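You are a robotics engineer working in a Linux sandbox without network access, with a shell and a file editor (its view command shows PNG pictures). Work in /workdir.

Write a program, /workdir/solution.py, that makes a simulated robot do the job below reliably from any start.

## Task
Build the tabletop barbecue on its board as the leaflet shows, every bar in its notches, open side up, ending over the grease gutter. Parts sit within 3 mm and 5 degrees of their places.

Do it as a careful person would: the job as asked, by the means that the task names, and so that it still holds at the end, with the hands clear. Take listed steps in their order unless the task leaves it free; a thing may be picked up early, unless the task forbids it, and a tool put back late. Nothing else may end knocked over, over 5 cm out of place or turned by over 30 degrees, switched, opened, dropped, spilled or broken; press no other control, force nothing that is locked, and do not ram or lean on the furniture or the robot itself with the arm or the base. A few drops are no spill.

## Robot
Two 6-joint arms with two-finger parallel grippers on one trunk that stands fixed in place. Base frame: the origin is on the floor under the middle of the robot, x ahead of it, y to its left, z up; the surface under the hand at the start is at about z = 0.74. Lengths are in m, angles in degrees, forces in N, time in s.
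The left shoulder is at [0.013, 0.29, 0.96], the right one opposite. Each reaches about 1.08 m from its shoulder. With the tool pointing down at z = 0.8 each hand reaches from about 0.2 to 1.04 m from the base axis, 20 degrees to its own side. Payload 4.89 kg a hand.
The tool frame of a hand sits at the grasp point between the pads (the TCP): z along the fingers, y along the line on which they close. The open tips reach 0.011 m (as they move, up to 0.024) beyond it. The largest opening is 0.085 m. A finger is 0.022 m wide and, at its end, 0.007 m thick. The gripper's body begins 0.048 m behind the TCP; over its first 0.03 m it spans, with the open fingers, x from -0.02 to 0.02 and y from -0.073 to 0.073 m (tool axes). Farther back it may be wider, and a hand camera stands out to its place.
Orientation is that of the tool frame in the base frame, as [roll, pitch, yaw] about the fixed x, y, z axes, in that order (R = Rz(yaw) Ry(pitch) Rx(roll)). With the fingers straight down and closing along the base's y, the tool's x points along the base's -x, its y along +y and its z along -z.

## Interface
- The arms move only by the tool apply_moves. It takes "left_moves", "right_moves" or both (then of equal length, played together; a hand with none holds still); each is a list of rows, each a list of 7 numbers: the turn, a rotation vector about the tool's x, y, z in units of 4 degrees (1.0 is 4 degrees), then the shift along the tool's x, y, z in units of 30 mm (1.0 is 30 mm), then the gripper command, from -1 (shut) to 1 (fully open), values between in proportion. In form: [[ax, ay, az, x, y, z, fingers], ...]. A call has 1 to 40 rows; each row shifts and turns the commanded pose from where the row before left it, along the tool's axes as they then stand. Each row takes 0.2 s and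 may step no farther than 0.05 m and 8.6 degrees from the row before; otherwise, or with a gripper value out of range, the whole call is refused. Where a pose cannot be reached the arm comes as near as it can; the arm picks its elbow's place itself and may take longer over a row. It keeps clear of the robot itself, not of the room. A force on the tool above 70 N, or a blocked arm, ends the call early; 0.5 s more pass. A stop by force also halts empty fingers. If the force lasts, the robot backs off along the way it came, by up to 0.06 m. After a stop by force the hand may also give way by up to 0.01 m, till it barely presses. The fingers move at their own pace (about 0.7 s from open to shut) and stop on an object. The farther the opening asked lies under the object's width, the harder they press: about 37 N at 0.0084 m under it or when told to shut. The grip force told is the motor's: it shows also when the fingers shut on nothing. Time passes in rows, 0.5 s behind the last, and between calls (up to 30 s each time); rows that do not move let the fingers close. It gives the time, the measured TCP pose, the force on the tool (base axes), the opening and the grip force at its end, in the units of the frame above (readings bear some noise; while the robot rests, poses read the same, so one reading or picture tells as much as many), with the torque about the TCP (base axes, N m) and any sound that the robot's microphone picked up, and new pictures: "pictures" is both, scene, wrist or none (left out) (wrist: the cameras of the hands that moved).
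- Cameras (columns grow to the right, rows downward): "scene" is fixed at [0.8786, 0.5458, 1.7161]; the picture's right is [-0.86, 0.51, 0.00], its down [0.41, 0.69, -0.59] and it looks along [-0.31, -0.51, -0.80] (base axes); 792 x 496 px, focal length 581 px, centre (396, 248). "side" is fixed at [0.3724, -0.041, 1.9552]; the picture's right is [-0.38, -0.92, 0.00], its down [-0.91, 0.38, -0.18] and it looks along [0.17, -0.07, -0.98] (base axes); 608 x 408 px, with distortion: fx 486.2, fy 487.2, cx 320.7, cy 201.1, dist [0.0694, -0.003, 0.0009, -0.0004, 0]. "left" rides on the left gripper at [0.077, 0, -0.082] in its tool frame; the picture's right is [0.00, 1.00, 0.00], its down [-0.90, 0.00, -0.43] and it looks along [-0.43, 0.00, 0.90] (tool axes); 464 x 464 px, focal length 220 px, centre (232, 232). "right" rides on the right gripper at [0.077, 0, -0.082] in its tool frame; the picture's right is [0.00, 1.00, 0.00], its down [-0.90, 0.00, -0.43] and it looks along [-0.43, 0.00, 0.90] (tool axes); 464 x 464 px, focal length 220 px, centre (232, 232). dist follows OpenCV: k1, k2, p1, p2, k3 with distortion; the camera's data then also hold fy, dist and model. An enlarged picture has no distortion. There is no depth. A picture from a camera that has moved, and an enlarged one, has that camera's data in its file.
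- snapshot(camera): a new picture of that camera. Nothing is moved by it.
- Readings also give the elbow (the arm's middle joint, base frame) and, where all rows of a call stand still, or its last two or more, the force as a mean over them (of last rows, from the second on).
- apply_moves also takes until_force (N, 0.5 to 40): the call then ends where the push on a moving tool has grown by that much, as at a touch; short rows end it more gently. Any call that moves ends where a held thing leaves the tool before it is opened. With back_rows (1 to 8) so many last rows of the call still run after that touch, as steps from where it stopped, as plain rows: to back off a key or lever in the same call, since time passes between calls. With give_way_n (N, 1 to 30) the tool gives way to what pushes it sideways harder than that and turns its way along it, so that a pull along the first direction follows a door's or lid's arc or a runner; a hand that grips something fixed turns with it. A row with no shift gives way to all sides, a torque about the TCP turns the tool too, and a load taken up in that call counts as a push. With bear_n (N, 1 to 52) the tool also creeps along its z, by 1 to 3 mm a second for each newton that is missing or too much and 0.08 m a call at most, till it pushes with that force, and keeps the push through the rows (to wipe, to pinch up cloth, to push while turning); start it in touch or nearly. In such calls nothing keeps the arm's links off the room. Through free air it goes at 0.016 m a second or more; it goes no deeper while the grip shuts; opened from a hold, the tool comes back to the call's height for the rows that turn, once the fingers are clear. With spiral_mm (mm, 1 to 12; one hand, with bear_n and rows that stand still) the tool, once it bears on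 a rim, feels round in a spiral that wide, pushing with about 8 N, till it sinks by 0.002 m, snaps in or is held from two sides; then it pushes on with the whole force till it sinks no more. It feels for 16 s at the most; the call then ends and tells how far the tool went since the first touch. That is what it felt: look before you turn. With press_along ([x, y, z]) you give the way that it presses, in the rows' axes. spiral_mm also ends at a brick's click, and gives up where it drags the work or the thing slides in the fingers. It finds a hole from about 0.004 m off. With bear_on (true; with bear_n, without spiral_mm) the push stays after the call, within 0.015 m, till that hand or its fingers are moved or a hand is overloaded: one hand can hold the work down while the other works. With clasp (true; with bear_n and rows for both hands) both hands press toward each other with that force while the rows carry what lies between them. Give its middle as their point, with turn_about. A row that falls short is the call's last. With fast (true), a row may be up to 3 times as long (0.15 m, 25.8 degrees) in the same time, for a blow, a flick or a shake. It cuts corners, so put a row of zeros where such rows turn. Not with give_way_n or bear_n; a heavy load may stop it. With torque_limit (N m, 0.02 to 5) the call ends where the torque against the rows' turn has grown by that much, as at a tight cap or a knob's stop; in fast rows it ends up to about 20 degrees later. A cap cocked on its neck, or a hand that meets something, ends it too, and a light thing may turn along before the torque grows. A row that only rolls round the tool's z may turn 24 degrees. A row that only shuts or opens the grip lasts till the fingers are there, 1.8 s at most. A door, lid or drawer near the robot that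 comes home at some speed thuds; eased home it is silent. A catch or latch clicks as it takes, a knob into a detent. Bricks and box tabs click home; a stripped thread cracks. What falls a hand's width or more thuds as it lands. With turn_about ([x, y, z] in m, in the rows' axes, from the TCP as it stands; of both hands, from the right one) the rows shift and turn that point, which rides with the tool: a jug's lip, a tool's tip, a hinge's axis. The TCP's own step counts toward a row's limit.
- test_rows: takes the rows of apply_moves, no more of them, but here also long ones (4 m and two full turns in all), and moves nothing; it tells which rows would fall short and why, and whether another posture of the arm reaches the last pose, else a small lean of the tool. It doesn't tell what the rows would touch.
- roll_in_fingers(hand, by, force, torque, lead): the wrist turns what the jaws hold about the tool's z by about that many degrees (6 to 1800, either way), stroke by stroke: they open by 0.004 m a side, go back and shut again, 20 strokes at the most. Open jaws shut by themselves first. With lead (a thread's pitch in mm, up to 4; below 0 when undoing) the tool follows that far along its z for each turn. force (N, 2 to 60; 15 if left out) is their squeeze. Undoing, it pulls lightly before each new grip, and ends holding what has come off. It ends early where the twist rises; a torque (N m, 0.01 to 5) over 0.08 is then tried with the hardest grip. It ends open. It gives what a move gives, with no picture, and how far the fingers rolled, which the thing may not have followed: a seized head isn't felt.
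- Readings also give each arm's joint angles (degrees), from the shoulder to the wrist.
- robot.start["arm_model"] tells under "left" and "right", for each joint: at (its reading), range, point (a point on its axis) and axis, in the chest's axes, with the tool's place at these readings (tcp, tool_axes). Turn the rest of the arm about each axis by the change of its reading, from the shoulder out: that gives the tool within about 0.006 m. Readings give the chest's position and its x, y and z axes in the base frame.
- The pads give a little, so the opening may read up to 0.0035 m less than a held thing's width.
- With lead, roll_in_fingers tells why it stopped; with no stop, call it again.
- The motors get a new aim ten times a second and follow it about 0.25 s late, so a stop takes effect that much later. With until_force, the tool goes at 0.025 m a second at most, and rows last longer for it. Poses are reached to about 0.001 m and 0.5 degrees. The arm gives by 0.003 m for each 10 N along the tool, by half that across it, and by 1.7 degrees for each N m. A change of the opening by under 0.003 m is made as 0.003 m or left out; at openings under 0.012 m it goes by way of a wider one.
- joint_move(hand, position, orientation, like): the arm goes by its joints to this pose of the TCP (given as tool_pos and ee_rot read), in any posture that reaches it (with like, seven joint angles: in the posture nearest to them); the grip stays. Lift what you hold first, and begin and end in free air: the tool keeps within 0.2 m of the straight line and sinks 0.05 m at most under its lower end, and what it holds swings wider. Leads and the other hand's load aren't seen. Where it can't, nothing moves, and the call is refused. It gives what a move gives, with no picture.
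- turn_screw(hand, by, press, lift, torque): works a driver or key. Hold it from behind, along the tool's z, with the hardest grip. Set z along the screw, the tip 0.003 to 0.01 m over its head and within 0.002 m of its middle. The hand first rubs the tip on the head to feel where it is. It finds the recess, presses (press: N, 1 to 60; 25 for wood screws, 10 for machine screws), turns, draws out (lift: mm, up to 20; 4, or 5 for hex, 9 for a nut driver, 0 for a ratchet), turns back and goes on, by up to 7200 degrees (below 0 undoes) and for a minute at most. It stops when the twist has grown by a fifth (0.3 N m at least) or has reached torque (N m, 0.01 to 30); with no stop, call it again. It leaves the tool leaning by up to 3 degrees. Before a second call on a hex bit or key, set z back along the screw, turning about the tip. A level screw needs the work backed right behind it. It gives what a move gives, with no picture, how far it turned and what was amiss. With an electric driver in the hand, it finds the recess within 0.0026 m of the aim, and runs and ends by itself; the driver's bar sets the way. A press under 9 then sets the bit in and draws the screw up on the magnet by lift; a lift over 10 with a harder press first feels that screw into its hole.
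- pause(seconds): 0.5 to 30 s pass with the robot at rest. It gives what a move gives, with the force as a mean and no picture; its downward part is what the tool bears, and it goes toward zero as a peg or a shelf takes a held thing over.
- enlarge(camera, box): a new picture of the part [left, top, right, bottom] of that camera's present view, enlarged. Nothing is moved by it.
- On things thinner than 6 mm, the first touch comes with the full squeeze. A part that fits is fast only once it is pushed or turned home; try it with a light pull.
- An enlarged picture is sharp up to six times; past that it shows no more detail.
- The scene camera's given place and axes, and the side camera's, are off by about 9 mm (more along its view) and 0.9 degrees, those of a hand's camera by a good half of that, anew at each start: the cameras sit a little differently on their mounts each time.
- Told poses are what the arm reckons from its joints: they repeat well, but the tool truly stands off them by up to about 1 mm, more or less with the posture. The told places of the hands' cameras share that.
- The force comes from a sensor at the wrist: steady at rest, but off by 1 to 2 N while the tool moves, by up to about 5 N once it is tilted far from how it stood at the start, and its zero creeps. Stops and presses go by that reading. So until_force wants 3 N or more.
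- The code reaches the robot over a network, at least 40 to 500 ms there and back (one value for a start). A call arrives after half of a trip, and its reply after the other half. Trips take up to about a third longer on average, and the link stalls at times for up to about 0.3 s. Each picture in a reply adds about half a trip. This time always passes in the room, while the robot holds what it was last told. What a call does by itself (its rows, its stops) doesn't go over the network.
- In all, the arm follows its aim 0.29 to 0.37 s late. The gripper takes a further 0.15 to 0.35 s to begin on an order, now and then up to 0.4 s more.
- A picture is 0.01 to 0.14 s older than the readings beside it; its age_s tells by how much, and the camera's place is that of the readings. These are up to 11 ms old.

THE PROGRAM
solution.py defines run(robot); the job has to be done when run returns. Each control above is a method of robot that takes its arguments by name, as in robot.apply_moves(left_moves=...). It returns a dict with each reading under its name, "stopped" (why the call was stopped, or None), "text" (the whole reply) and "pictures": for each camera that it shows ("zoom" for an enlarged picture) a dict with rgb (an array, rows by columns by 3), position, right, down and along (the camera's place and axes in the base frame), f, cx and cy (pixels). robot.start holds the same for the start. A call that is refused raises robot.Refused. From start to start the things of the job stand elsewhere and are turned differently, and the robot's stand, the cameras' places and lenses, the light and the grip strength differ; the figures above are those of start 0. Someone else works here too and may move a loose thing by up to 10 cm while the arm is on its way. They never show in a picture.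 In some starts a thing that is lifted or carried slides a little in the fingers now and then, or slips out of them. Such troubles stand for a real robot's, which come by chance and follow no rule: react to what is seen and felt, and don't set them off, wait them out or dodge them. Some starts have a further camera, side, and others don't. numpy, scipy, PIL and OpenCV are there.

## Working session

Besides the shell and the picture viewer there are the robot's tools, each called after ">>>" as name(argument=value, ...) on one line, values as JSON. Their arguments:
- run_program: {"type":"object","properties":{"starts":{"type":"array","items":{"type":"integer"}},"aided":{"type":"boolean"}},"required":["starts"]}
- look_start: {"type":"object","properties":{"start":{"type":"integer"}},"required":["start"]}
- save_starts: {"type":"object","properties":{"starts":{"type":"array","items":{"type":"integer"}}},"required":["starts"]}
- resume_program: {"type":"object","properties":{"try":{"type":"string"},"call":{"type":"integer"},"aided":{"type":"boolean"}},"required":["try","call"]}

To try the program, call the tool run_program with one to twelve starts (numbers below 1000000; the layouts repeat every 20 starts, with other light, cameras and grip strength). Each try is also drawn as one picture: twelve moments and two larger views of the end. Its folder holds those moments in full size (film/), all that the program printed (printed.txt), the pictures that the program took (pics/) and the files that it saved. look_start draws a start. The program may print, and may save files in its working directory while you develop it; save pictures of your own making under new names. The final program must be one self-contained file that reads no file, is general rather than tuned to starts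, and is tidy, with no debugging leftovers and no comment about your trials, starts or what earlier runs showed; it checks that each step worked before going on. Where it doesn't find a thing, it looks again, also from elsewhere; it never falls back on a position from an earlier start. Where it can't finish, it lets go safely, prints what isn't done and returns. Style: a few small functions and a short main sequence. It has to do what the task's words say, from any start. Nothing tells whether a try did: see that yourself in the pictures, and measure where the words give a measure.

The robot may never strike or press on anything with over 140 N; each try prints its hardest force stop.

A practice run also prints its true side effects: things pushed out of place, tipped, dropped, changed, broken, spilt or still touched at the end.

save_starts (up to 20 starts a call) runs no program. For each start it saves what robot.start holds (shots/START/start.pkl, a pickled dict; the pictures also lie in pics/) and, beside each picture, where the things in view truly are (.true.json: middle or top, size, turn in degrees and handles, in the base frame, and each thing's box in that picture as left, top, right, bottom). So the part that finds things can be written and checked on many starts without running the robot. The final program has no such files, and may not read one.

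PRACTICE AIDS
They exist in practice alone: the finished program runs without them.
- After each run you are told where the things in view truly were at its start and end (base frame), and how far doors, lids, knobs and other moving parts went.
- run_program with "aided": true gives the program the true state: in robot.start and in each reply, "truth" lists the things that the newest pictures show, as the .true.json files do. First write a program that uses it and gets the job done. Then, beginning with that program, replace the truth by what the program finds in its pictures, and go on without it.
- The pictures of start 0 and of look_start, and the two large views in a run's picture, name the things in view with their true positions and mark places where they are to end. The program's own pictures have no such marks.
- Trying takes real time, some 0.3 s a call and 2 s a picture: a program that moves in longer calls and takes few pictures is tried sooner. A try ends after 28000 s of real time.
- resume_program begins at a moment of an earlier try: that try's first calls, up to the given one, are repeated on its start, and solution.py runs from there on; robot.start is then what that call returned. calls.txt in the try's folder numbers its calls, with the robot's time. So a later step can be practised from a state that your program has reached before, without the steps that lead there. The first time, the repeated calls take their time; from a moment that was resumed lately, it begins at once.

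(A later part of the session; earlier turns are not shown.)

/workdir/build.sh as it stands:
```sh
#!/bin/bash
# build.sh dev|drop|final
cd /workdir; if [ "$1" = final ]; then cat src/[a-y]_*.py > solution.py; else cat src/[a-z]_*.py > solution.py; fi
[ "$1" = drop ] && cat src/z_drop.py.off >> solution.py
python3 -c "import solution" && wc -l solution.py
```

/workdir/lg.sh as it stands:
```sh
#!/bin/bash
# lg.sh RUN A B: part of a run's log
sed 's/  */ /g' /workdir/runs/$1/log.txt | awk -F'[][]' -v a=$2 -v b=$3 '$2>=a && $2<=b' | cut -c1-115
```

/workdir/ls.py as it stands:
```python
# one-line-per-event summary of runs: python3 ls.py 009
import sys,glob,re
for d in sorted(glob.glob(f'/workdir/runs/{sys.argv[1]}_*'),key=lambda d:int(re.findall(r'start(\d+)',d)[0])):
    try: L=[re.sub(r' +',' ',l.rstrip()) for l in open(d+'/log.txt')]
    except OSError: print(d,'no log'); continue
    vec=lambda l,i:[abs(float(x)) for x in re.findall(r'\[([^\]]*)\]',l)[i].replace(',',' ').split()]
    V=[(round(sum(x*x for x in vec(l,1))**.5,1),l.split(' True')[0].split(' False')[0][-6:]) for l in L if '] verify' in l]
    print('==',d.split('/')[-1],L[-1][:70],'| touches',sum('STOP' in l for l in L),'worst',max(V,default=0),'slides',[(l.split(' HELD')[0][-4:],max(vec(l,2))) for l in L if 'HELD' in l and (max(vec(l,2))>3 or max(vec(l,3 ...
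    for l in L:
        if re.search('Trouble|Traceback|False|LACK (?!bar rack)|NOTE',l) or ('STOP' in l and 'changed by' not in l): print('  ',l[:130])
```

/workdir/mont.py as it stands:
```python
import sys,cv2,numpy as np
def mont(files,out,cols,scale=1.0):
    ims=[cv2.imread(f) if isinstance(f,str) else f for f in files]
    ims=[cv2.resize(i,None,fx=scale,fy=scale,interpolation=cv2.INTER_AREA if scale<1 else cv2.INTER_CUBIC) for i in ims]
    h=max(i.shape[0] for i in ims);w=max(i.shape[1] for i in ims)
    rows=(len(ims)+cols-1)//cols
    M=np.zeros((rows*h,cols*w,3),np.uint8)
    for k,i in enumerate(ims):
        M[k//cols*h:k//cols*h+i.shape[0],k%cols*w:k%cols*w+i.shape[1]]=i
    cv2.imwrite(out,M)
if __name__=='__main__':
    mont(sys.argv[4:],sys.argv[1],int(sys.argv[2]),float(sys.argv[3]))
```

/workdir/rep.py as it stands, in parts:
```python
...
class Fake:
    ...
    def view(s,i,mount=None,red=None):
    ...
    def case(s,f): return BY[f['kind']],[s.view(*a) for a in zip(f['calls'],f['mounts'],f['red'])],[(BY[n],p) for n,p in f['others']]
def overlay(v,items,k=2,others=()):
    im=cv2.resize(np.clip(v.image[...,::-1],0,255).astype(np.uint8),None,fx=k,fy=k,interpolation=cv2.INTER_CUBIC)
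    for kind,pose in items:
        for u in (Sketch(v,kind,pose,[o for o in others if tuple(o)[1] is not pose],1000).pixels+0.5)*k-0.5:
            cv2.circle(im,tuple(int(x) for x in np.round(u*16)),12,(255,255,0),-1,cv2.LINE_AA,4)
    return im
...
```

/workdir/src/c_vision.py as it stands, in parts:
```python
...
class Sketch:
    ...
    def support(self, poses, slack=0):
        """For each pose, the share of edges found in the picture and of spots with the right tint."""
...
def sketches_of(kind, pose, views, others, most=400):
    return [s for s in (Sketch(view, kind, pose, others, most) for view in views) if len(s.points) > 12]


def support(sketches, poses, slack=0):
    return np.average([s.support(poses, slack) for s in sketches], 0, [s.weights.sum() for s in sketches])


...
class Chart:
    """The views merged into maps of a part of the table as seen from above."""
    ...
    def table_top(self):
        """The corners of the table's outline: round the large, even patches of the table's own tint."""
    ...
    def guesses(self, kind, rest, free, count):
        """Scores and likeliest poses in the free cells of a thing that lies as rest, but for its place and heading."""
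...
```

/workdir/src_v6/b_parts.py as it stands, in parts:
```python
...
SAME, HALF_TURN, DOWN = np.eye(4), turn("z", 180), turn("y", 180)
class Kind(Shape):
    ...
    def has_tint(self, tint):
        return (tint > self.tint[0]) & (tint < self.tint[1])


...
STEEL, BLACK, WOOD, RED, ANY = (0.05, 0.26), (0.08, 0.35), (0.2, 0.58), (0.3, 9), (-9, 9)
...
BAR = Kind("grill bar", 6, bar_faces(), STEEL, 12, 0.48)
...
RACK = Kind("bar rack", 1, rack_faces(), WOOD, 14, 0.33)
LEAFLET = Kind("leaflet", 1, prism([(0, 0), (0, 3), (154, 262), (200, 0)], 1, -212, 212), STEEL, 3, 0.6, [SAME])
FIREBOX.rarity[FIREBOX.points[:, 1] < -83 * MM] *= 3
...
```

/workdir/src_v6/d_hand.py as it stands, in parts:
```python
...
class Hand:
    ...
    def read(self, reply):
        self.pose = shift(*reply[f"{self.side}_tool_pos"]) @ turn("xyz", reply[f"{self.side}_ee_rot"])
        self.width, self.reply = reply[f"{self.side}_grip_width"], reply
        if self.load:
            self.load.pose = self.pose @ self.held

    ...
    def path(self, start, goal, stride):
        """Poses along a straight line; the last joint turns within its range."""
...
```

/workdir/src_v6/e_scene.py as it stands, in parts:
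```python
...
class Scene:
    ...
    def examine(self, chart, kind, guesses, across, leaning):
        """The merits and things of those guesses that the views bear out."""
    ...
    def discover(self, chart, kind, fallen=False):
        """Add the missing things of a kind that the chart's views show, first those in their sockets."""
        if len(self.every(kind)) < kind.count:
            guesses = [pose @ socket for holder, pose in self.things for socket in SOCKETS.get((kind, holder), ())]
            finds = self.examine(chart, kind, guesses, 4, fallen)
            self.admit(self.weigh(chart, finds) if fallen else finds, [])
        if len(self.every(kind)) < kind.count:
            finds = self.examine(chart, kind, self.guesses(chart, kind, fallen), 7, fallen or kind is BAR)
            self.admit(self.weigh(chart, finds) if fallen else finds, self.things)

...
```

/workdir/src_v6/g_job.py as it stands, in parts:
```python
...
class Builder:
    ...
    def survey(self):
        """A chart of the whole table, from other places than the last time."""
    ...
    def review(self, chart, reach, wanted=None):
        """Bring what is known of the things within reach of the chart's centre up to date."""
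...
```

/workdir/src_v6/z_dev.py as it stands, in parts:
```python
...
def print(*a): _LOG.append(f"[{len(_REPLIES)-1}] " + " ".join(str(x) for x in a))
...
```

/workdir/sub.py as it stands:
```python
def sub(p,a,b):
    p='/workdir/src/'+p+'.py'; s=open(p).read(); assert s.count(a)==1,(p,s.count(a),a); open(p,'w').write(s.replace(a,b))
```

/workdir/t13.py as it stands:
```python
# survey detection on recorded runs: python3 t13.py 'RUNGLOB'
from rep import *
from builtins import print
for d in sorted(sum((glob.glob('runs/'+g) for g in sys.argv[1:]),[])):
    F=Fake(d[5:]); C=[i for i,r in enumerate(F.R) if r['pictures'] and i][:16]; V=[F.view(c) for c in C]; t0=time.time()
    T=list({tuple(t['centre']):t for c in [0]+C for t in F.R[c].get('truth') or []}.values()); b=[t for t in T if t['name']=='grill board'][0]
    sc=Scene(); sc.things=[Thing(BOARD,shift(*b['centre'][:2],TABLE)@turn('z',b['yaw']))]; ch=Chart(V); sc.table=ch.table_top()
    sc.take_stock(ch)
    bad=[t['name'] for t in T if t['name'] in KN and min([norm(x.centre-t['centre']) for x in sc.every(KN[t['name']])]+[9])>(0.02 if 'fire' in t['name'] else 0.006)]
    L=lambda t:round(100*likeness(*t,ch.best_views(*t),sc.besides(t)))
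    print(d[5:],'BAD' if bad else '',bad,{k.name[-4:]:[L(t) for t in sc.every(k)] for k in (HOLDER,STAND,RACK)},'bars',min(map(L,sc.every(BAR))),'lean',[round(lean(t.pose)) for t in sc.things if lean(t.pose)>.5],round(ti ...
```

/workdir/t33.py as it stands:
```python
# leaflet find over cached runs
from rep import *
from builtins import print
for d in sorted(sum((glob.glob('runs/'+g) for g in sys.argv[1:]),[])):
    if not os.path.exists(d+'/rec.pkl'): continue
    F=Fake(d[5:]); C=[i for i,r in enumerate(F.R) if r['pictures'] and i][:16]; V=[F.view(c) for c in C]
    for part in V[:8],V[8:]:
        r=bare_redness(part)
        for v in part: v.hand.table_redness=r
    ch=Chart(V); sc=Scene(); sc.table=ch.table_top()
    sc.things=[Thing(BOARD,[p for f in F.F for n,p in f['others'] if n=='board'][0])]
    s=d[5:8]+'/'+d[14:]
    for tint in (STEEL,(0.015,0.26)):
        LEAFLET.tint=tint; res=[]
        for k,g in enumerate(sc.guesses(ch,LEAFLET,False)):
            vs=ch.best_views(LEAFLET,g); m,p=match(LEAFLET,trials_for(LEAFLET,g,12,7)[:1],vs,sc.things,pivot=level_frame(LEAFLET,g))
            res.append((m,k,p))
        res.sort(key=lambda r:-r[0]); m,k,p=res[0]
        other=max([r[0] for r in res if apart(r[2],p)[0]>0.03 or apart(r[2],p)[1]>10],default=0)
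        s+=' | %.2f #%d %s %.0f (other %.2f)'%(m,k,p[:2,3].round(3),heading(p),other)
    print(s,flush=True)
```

View /workdir/v/a.png

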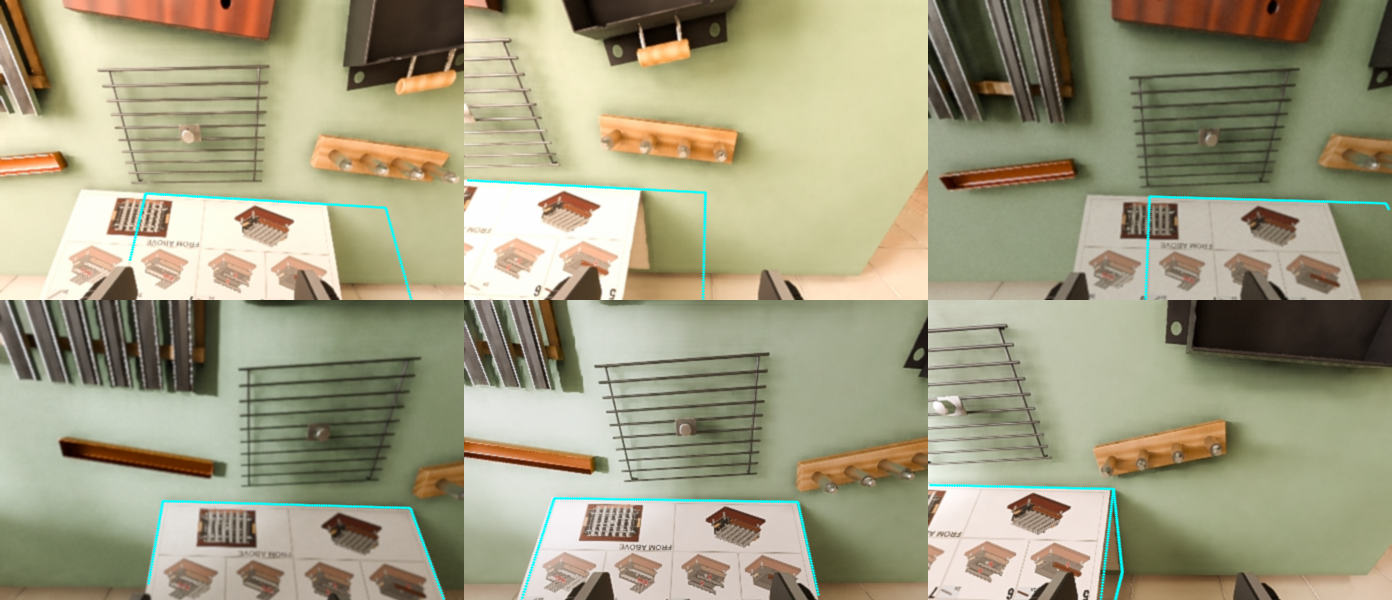

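```bash
cd /workdir && python3 - <<'EOF'
from sub import sub
sub('e_scene','''            finds = self.examine(chart, kind, self.guesses(chart, kind, fallen), 7, fallen or kind is BAR)
''','''            guesses = self.guesses(chart, kind, fallen)
            finds = self.examine(chart, kind, guesses, 50 if kind is LEAFLET else 7, fallen or kind is BAR)
''')
sub('b_parts','STEEL, 3, 0.6, [SAME])','STEEL, 3, 0.52, [SAME])')
s=open('t33.py').read().replace("for tint in (STEEL,(0.015,0.26)):","for tint in (STEEL,):").replace("g,12,7)","g,12,50)")
open('t33.py','w').write(s)
EOF
(python3 t33.py '017_start6[0-4]' '016_start5*' > /tmp/o1 2>&1 &) ; python3 t33.py '017_start6[5-9]' '017_start7*' '016_start4*' '015_start4[0-7]' > /tmp/o2 2>&1; sleep 5; cat /tmp/o1 /tmp/o2 | sed 's/\[.*\]//' | tr '\n' ';'; ./lg.sh 017_start64 280 325
```

```text
016/52 | 0.79 #1  -0 (other 0.57);016/53 | 0.74 #1  -1 (other 0.45);016/54 | 0.76 #1  0 (other 0.53);016/55 | 0.75 #1  -0 (other 0.50);016/56 | 0.87 #0  0 (other 0.61);016/57 | 0.86 #0  -0 (other 0.76);016/58 | 0.86 #1  0 (other 0.52);016/59 | 0.74 #1  -0 (other 0.59);017/60 | 0.85 #1  1 (other 0.51);017/62 | 0.76 #1  0 (other 0.44);017/63 | 0.73 #1  0 (other 0.61);017/64 | 0.77 #3  -2 (other 0.51);015/40 | 0.72 #2  1 (other 0.51);015/41 | 0.72 #0  -0 (other 0.48);015/42 | 0.65 #0  0 (other 0.43);015/43 | 0.79 #2  0 (other 0.60);015/44 | 0.76 #4  -2 (other 0.48);015/45 | 0.81 #5  -1 (other 0.50);015/46 | 0.75 #0  1 (other 0.61);015/47 | 0.77 #5  1 (other 0.47);016/43 | 0.80 #1  -0 (other 0.56);016/46 | 0.74 #1  1 (other 0.56);017/65 | 0.64 #0  -1 (other 0.42);017/66 | 0.88 #1  1 (other 0.64);017/67 | 0.85 #3  1 (other 0.53);017/68 | 0.72 #1  0 (other 0.47);017/69 | 0.78 #4  -1 (other 0.55);017/70 | 0.84 #3  -0 (other 0.52);017/71 | 0.67 #1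  -0 (other 0.52);[280] fit grill bar HELD True [0.75, 0.4] [-0. 0.4 -0.3] [-0.1 0.2 0.2]
[282] fit grill bar HELD True [0.74, 0.77] [0.6 0.4 0.4] [-0. 0.2 -0.1]
[282] fit firebox True [0.53, 0.61] [ 0. -0. 0.] [ 0. 0. -0.]
[284] STOP stopped in row 13 (right hand): the force on the tool changed by as mu [[0.4, 0.3, 0.5]]
[288] fit firebox True [0.64, 0.64] [-0. -0. 0.] [ 0. 0. -0.]
[288] fit grill bar True [0.75, 0.6] [ 0.8 -0.3 -0. ] [ 0. -0. 0.1]
[288] verify grill bar True [0.3 0.8 0. ] 0.1
[290] fit grill bar True [0.72, 0.71] [ 0.1 0.4 -0. ] [0. 0. 0.1]
[296] fit grill bar HELD False [0.74, 0.2] [-0. -0. 0.] [ 0. -0. -0.]
[296] Trouble: the grill bar does not sit in the fingers as it should
[299] STOP stopped in row 22 (right hand): the force on the tool changed by as mu [[0.5, 0.4, 0.0]]
[303] fit grill bar True [0.69, 0.73] [-0.1 -0.3 -0. ] [ 0. -0. 0.1]
[309] fit grill bar HELD False [0.73, 0.22] [-0. 0. 0.] [-0. 0. 0.]
[309] Trouble: the grill bar does not sit in the fingers as it should
[312] STOP stopped in row 22 (right hand): the force on the tool changed by as mu [[0.3, 0.8, -0.1]]
[316] fit grill bar True [0.69, 0.71] [-0.3 -0.4 -0. ] [-0. -0. 0.1]
[322] fit grill bar HELD True [0.75, 0.31] [-0.1 0.4 0.4] [-0. 0.3 -0. ]
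[324] fit grill bar HELD True [0.75, 0.4] [ 0.2 0.3 -0. ] [-0. 0.2 0. ]
[324] fit firebox True [0.47, 0.58] [-0. 0. 0.] [ 0. 0. -0.]
```

```bash
cd /workdir && cat > t35.py <<'EOF'
from rep import *
from builtins import print
F=Fake(sys.argv[1]); ims=[]; raw=[]
for f in F.F:
    if 'pivot' in f['o'] and f['calls'][-1] in map(int,sys.argv[2:]):
        kind,views,others=F.case(f); v=views[-1]
        print(f['calls'],v.size,support(sketches_of(kind,f['pose'],[v],others),f['pose'][None],1).T.round(2),v.hand.table_redness)
        ims.append(cv2.resize(overlay(v,[(kind,f['pose'])],1,others),(400,400),interpolation=cv2.INTER_AREA)); raw.append(cv2.resize(overlay(v,[],1),(400,400),interpolation=cv2.INTER_AREA))
cv2.imwrite('v/a.png',np.vstack([np.hstack(raw),np.hstack(ims)]))
EOF
python3 t35.py 017_start64 280 296 322
```

```text
[279, 280] [464 464] [[0.74 0.3 ]] 0.015
[295, 296] [464 464] [[0.53 0.13]] 0.015
[321, 322] [464 464] [[0.6  0.27]] 0.015
```

View /workdir/v/a.png

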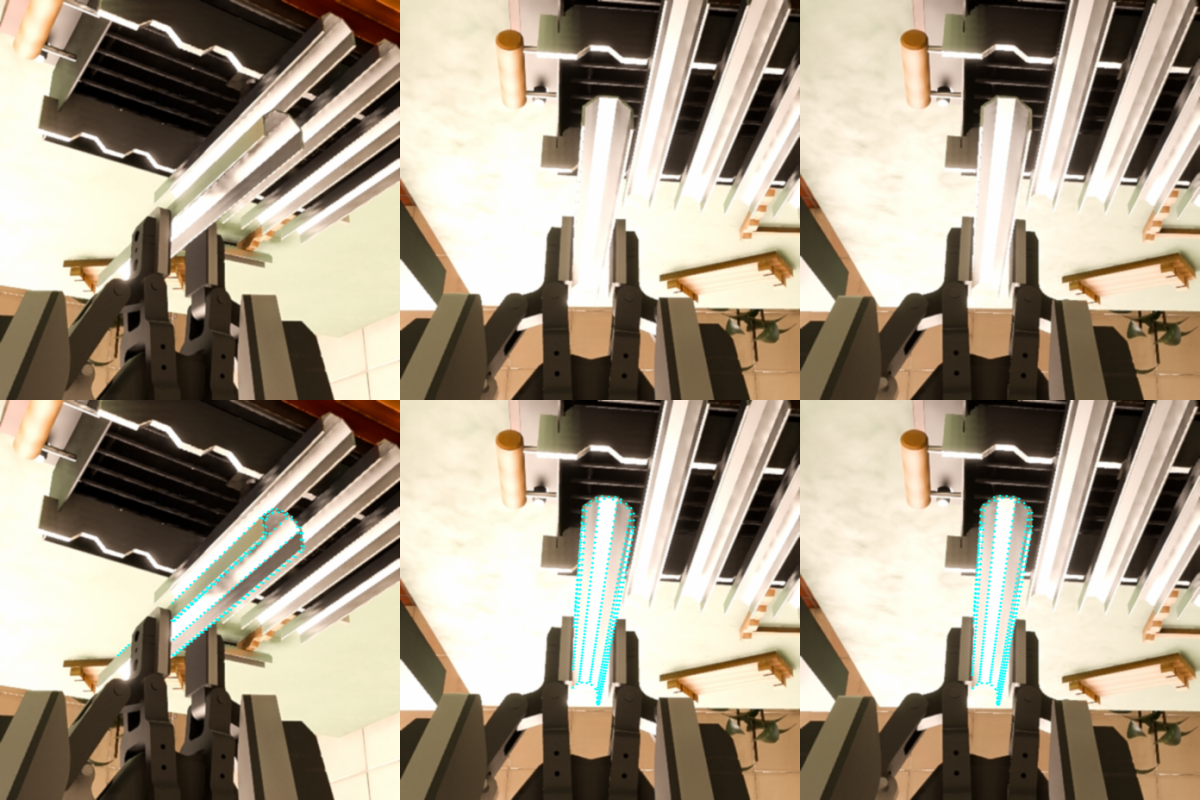

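```bash
cd /workdir && python3 - <<'EOF'
from sub import sub
sub('c_vision','''        right = self.kind.has_tint(view.redness[v, u] - view.hand.table_redness)
''','''        right = self.kind.has_tint(view.redness[v, u] - view.hand.table_redness) | (view.image[v, u, 0] > GLARE)
''')
sub('c_vision','SLOPES = 12\n','SLOPES, GLARE = 12, 245\n')
sub('e_scene','''    def take_stock(self, chart):''','''    def extend_table(self, chart):
        self.table = cv2.convexHull(np.vstack([self.table, chart.table_top()]).astype(np.float32))[:, 0]

    def take_stock(self, chart):''')
sub('g_job','''                self.review(self.survey(), 9, step.kind)
''','''                chart = self.survey()
                self.scene.extend_table(chart)
                self.review(chart, 9, step.kind)
''')
EOF
python3 t35.py 017_start64 280 296 322
cat > t36.py <<'EOF'
# outlines of later surveys
from rep import *
from builtins import print
for d in sorted(sum((glob.glob('runs/'+g) for g in sys.argv[1:]),[])):
    if not os.path.exists(d+'/rec.pkl'): continue
    F=Fake(d[5:]); n=0
    for f in F.F:
        if f['o'].get('disc') and len(f['calls'])==16 and n<3:
            n+=1; _,V,_=F.case(f); T=Chart(V).table_top()
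            print(d[5:],f['calls'][0],(T.min(0)*100).round(),(T.max(0)*100).round(),'first',(f['table'].min(0)*100).round(),(f['table'].max(0)*100).round(),flush=True)
EOF
python3 t36.py '01[3-7]*' & python3 t13.py 017_start69 017_start64 017_start65 015_start46; wait
```

```text
[279, 280] [464 464] [[0.74 0.89]] 0.015
[295, 296] [464 464] [[0.53 0.96]] 0.015
[321, 322] [464 464] [[0.6  0.97]] 0.015
013_start5 261 [ 20. -60.] [108.  80.] first [ 28. -60.] [108.  80.]
013_start5 411 [ 20. -60.] [108.  80.] first [ 28. -60.] [108.  80.]
014_start0 156 [ 20. -74.] [107.  64.] first [ 29. -75.] [107.  64.]
014_start1 196 [ 20. -70.] [108.  70.] first [ 28. -70.] [108.  70.]
014_start1 220 [ 20. -70.] [108.  70.] first [ 28. -70.] [108.  70.]
014_start10 107 [ 28. -64.] [117.  74.] first [ 28. -65.] [117.  74.]
014_start10 143 [ 28. -64.] [117.  74.] first [ 28. -65.] [117.  74.]
014_start10 167 [ 29. -64.] [117.  74.] first [ 28. -65.] [117.  74.]
014_start4 150 [ 20. -70.] [108.  70.] first [ 29. -70.] [108.  70.]
014_start4 168 [ 20. -70.] [108.  70.] first [ 29. -70.] [108.  70.]
014_start4 186 [ 29. -70.] [108.  70.] first [ 29. -70.] [108.  70.]
014_start7 91 [ 23. -64.] [112.  74.] first [ 28. -65.] [112.  74.]
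014_start7 115 [ 23. -64.] [112.  74.] first [ 28. -65.] [112.  74.]
014_start7 139 [ 29. -64.] [112.  74.] first [ 28. -65.] [112.  74.]
014_start9 148 [ 20. -64.] [108.  74.] first [ 29. -65.] [108.  74.]
014_start9 166 [ 20. -64.] [108.  74.] first [ 29. -65.] [108.  74.]
014_start9 184 [ 29. -64.] [107.  74.] first [ 29. -65.] [108.  74.]
015_start46 26 [ 23. -60.] [112.  80.] first [ 29. -60.] [97. 74.]
015_start46 60 [ 23. -60.] [112.  80.] first [ 29. -60.] [97. 74.]
015_start46  [] {'lder': [70], 'tand': [55], 'rack': [56]} bars 66 lean [] 27
015_start46 78 [ 29. -60.] [112.  80.] first [ 29. -60.] [97. 74.]
016_start61 90 [ 20. -70.] [108.  70.] first [ 28. -70.] [108.  70.]
016_start61 108 [ 20. -70.] [108.  70.] first [ 28. -70.] [108.  70.]
016_start61 132 [ 29. -70.] [108.  70.] first [ 28. -70.] [108.  70.]
017_start69 282 [ 20. -65.] [108.  74.] first [ 29. -50.] [107.  74.]
017_start69 301 [ 20. -65.] [108.  74.] first [ 29. -50.] [107.  74.]
017_start69 319 [ 29. -65.] [108.  74.] first [ 29. -50.] [107.  74.]
017_start64  [] {'lder': [72], 'tand': [60], 'rack': [48]} bars 60 lean [] 46
017_start65  [] {'lder': [77], 'tand': [52], 'rack': [41]} bars 54 lean [] 48
017_start69  [] {'lder': [86], 'tand': [55], 'rack': [53]} bars 56 lean [] 48
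```

```bash
cd /workdir && ./build.sh dev && cp -r src src_v7 && cat lsq.sh
```

```text
1509 solution.py
#!/bin/bash
python3 /workdir/ls.py $1 | grep -v "dropped on purpose\|Traceback" | cut -c1-125 | awk '{k=$0; sub(/^ *\[[0-9]+\]/,"",k); if(/^==/){delete s}; if(s[k]++<2) print}'
```

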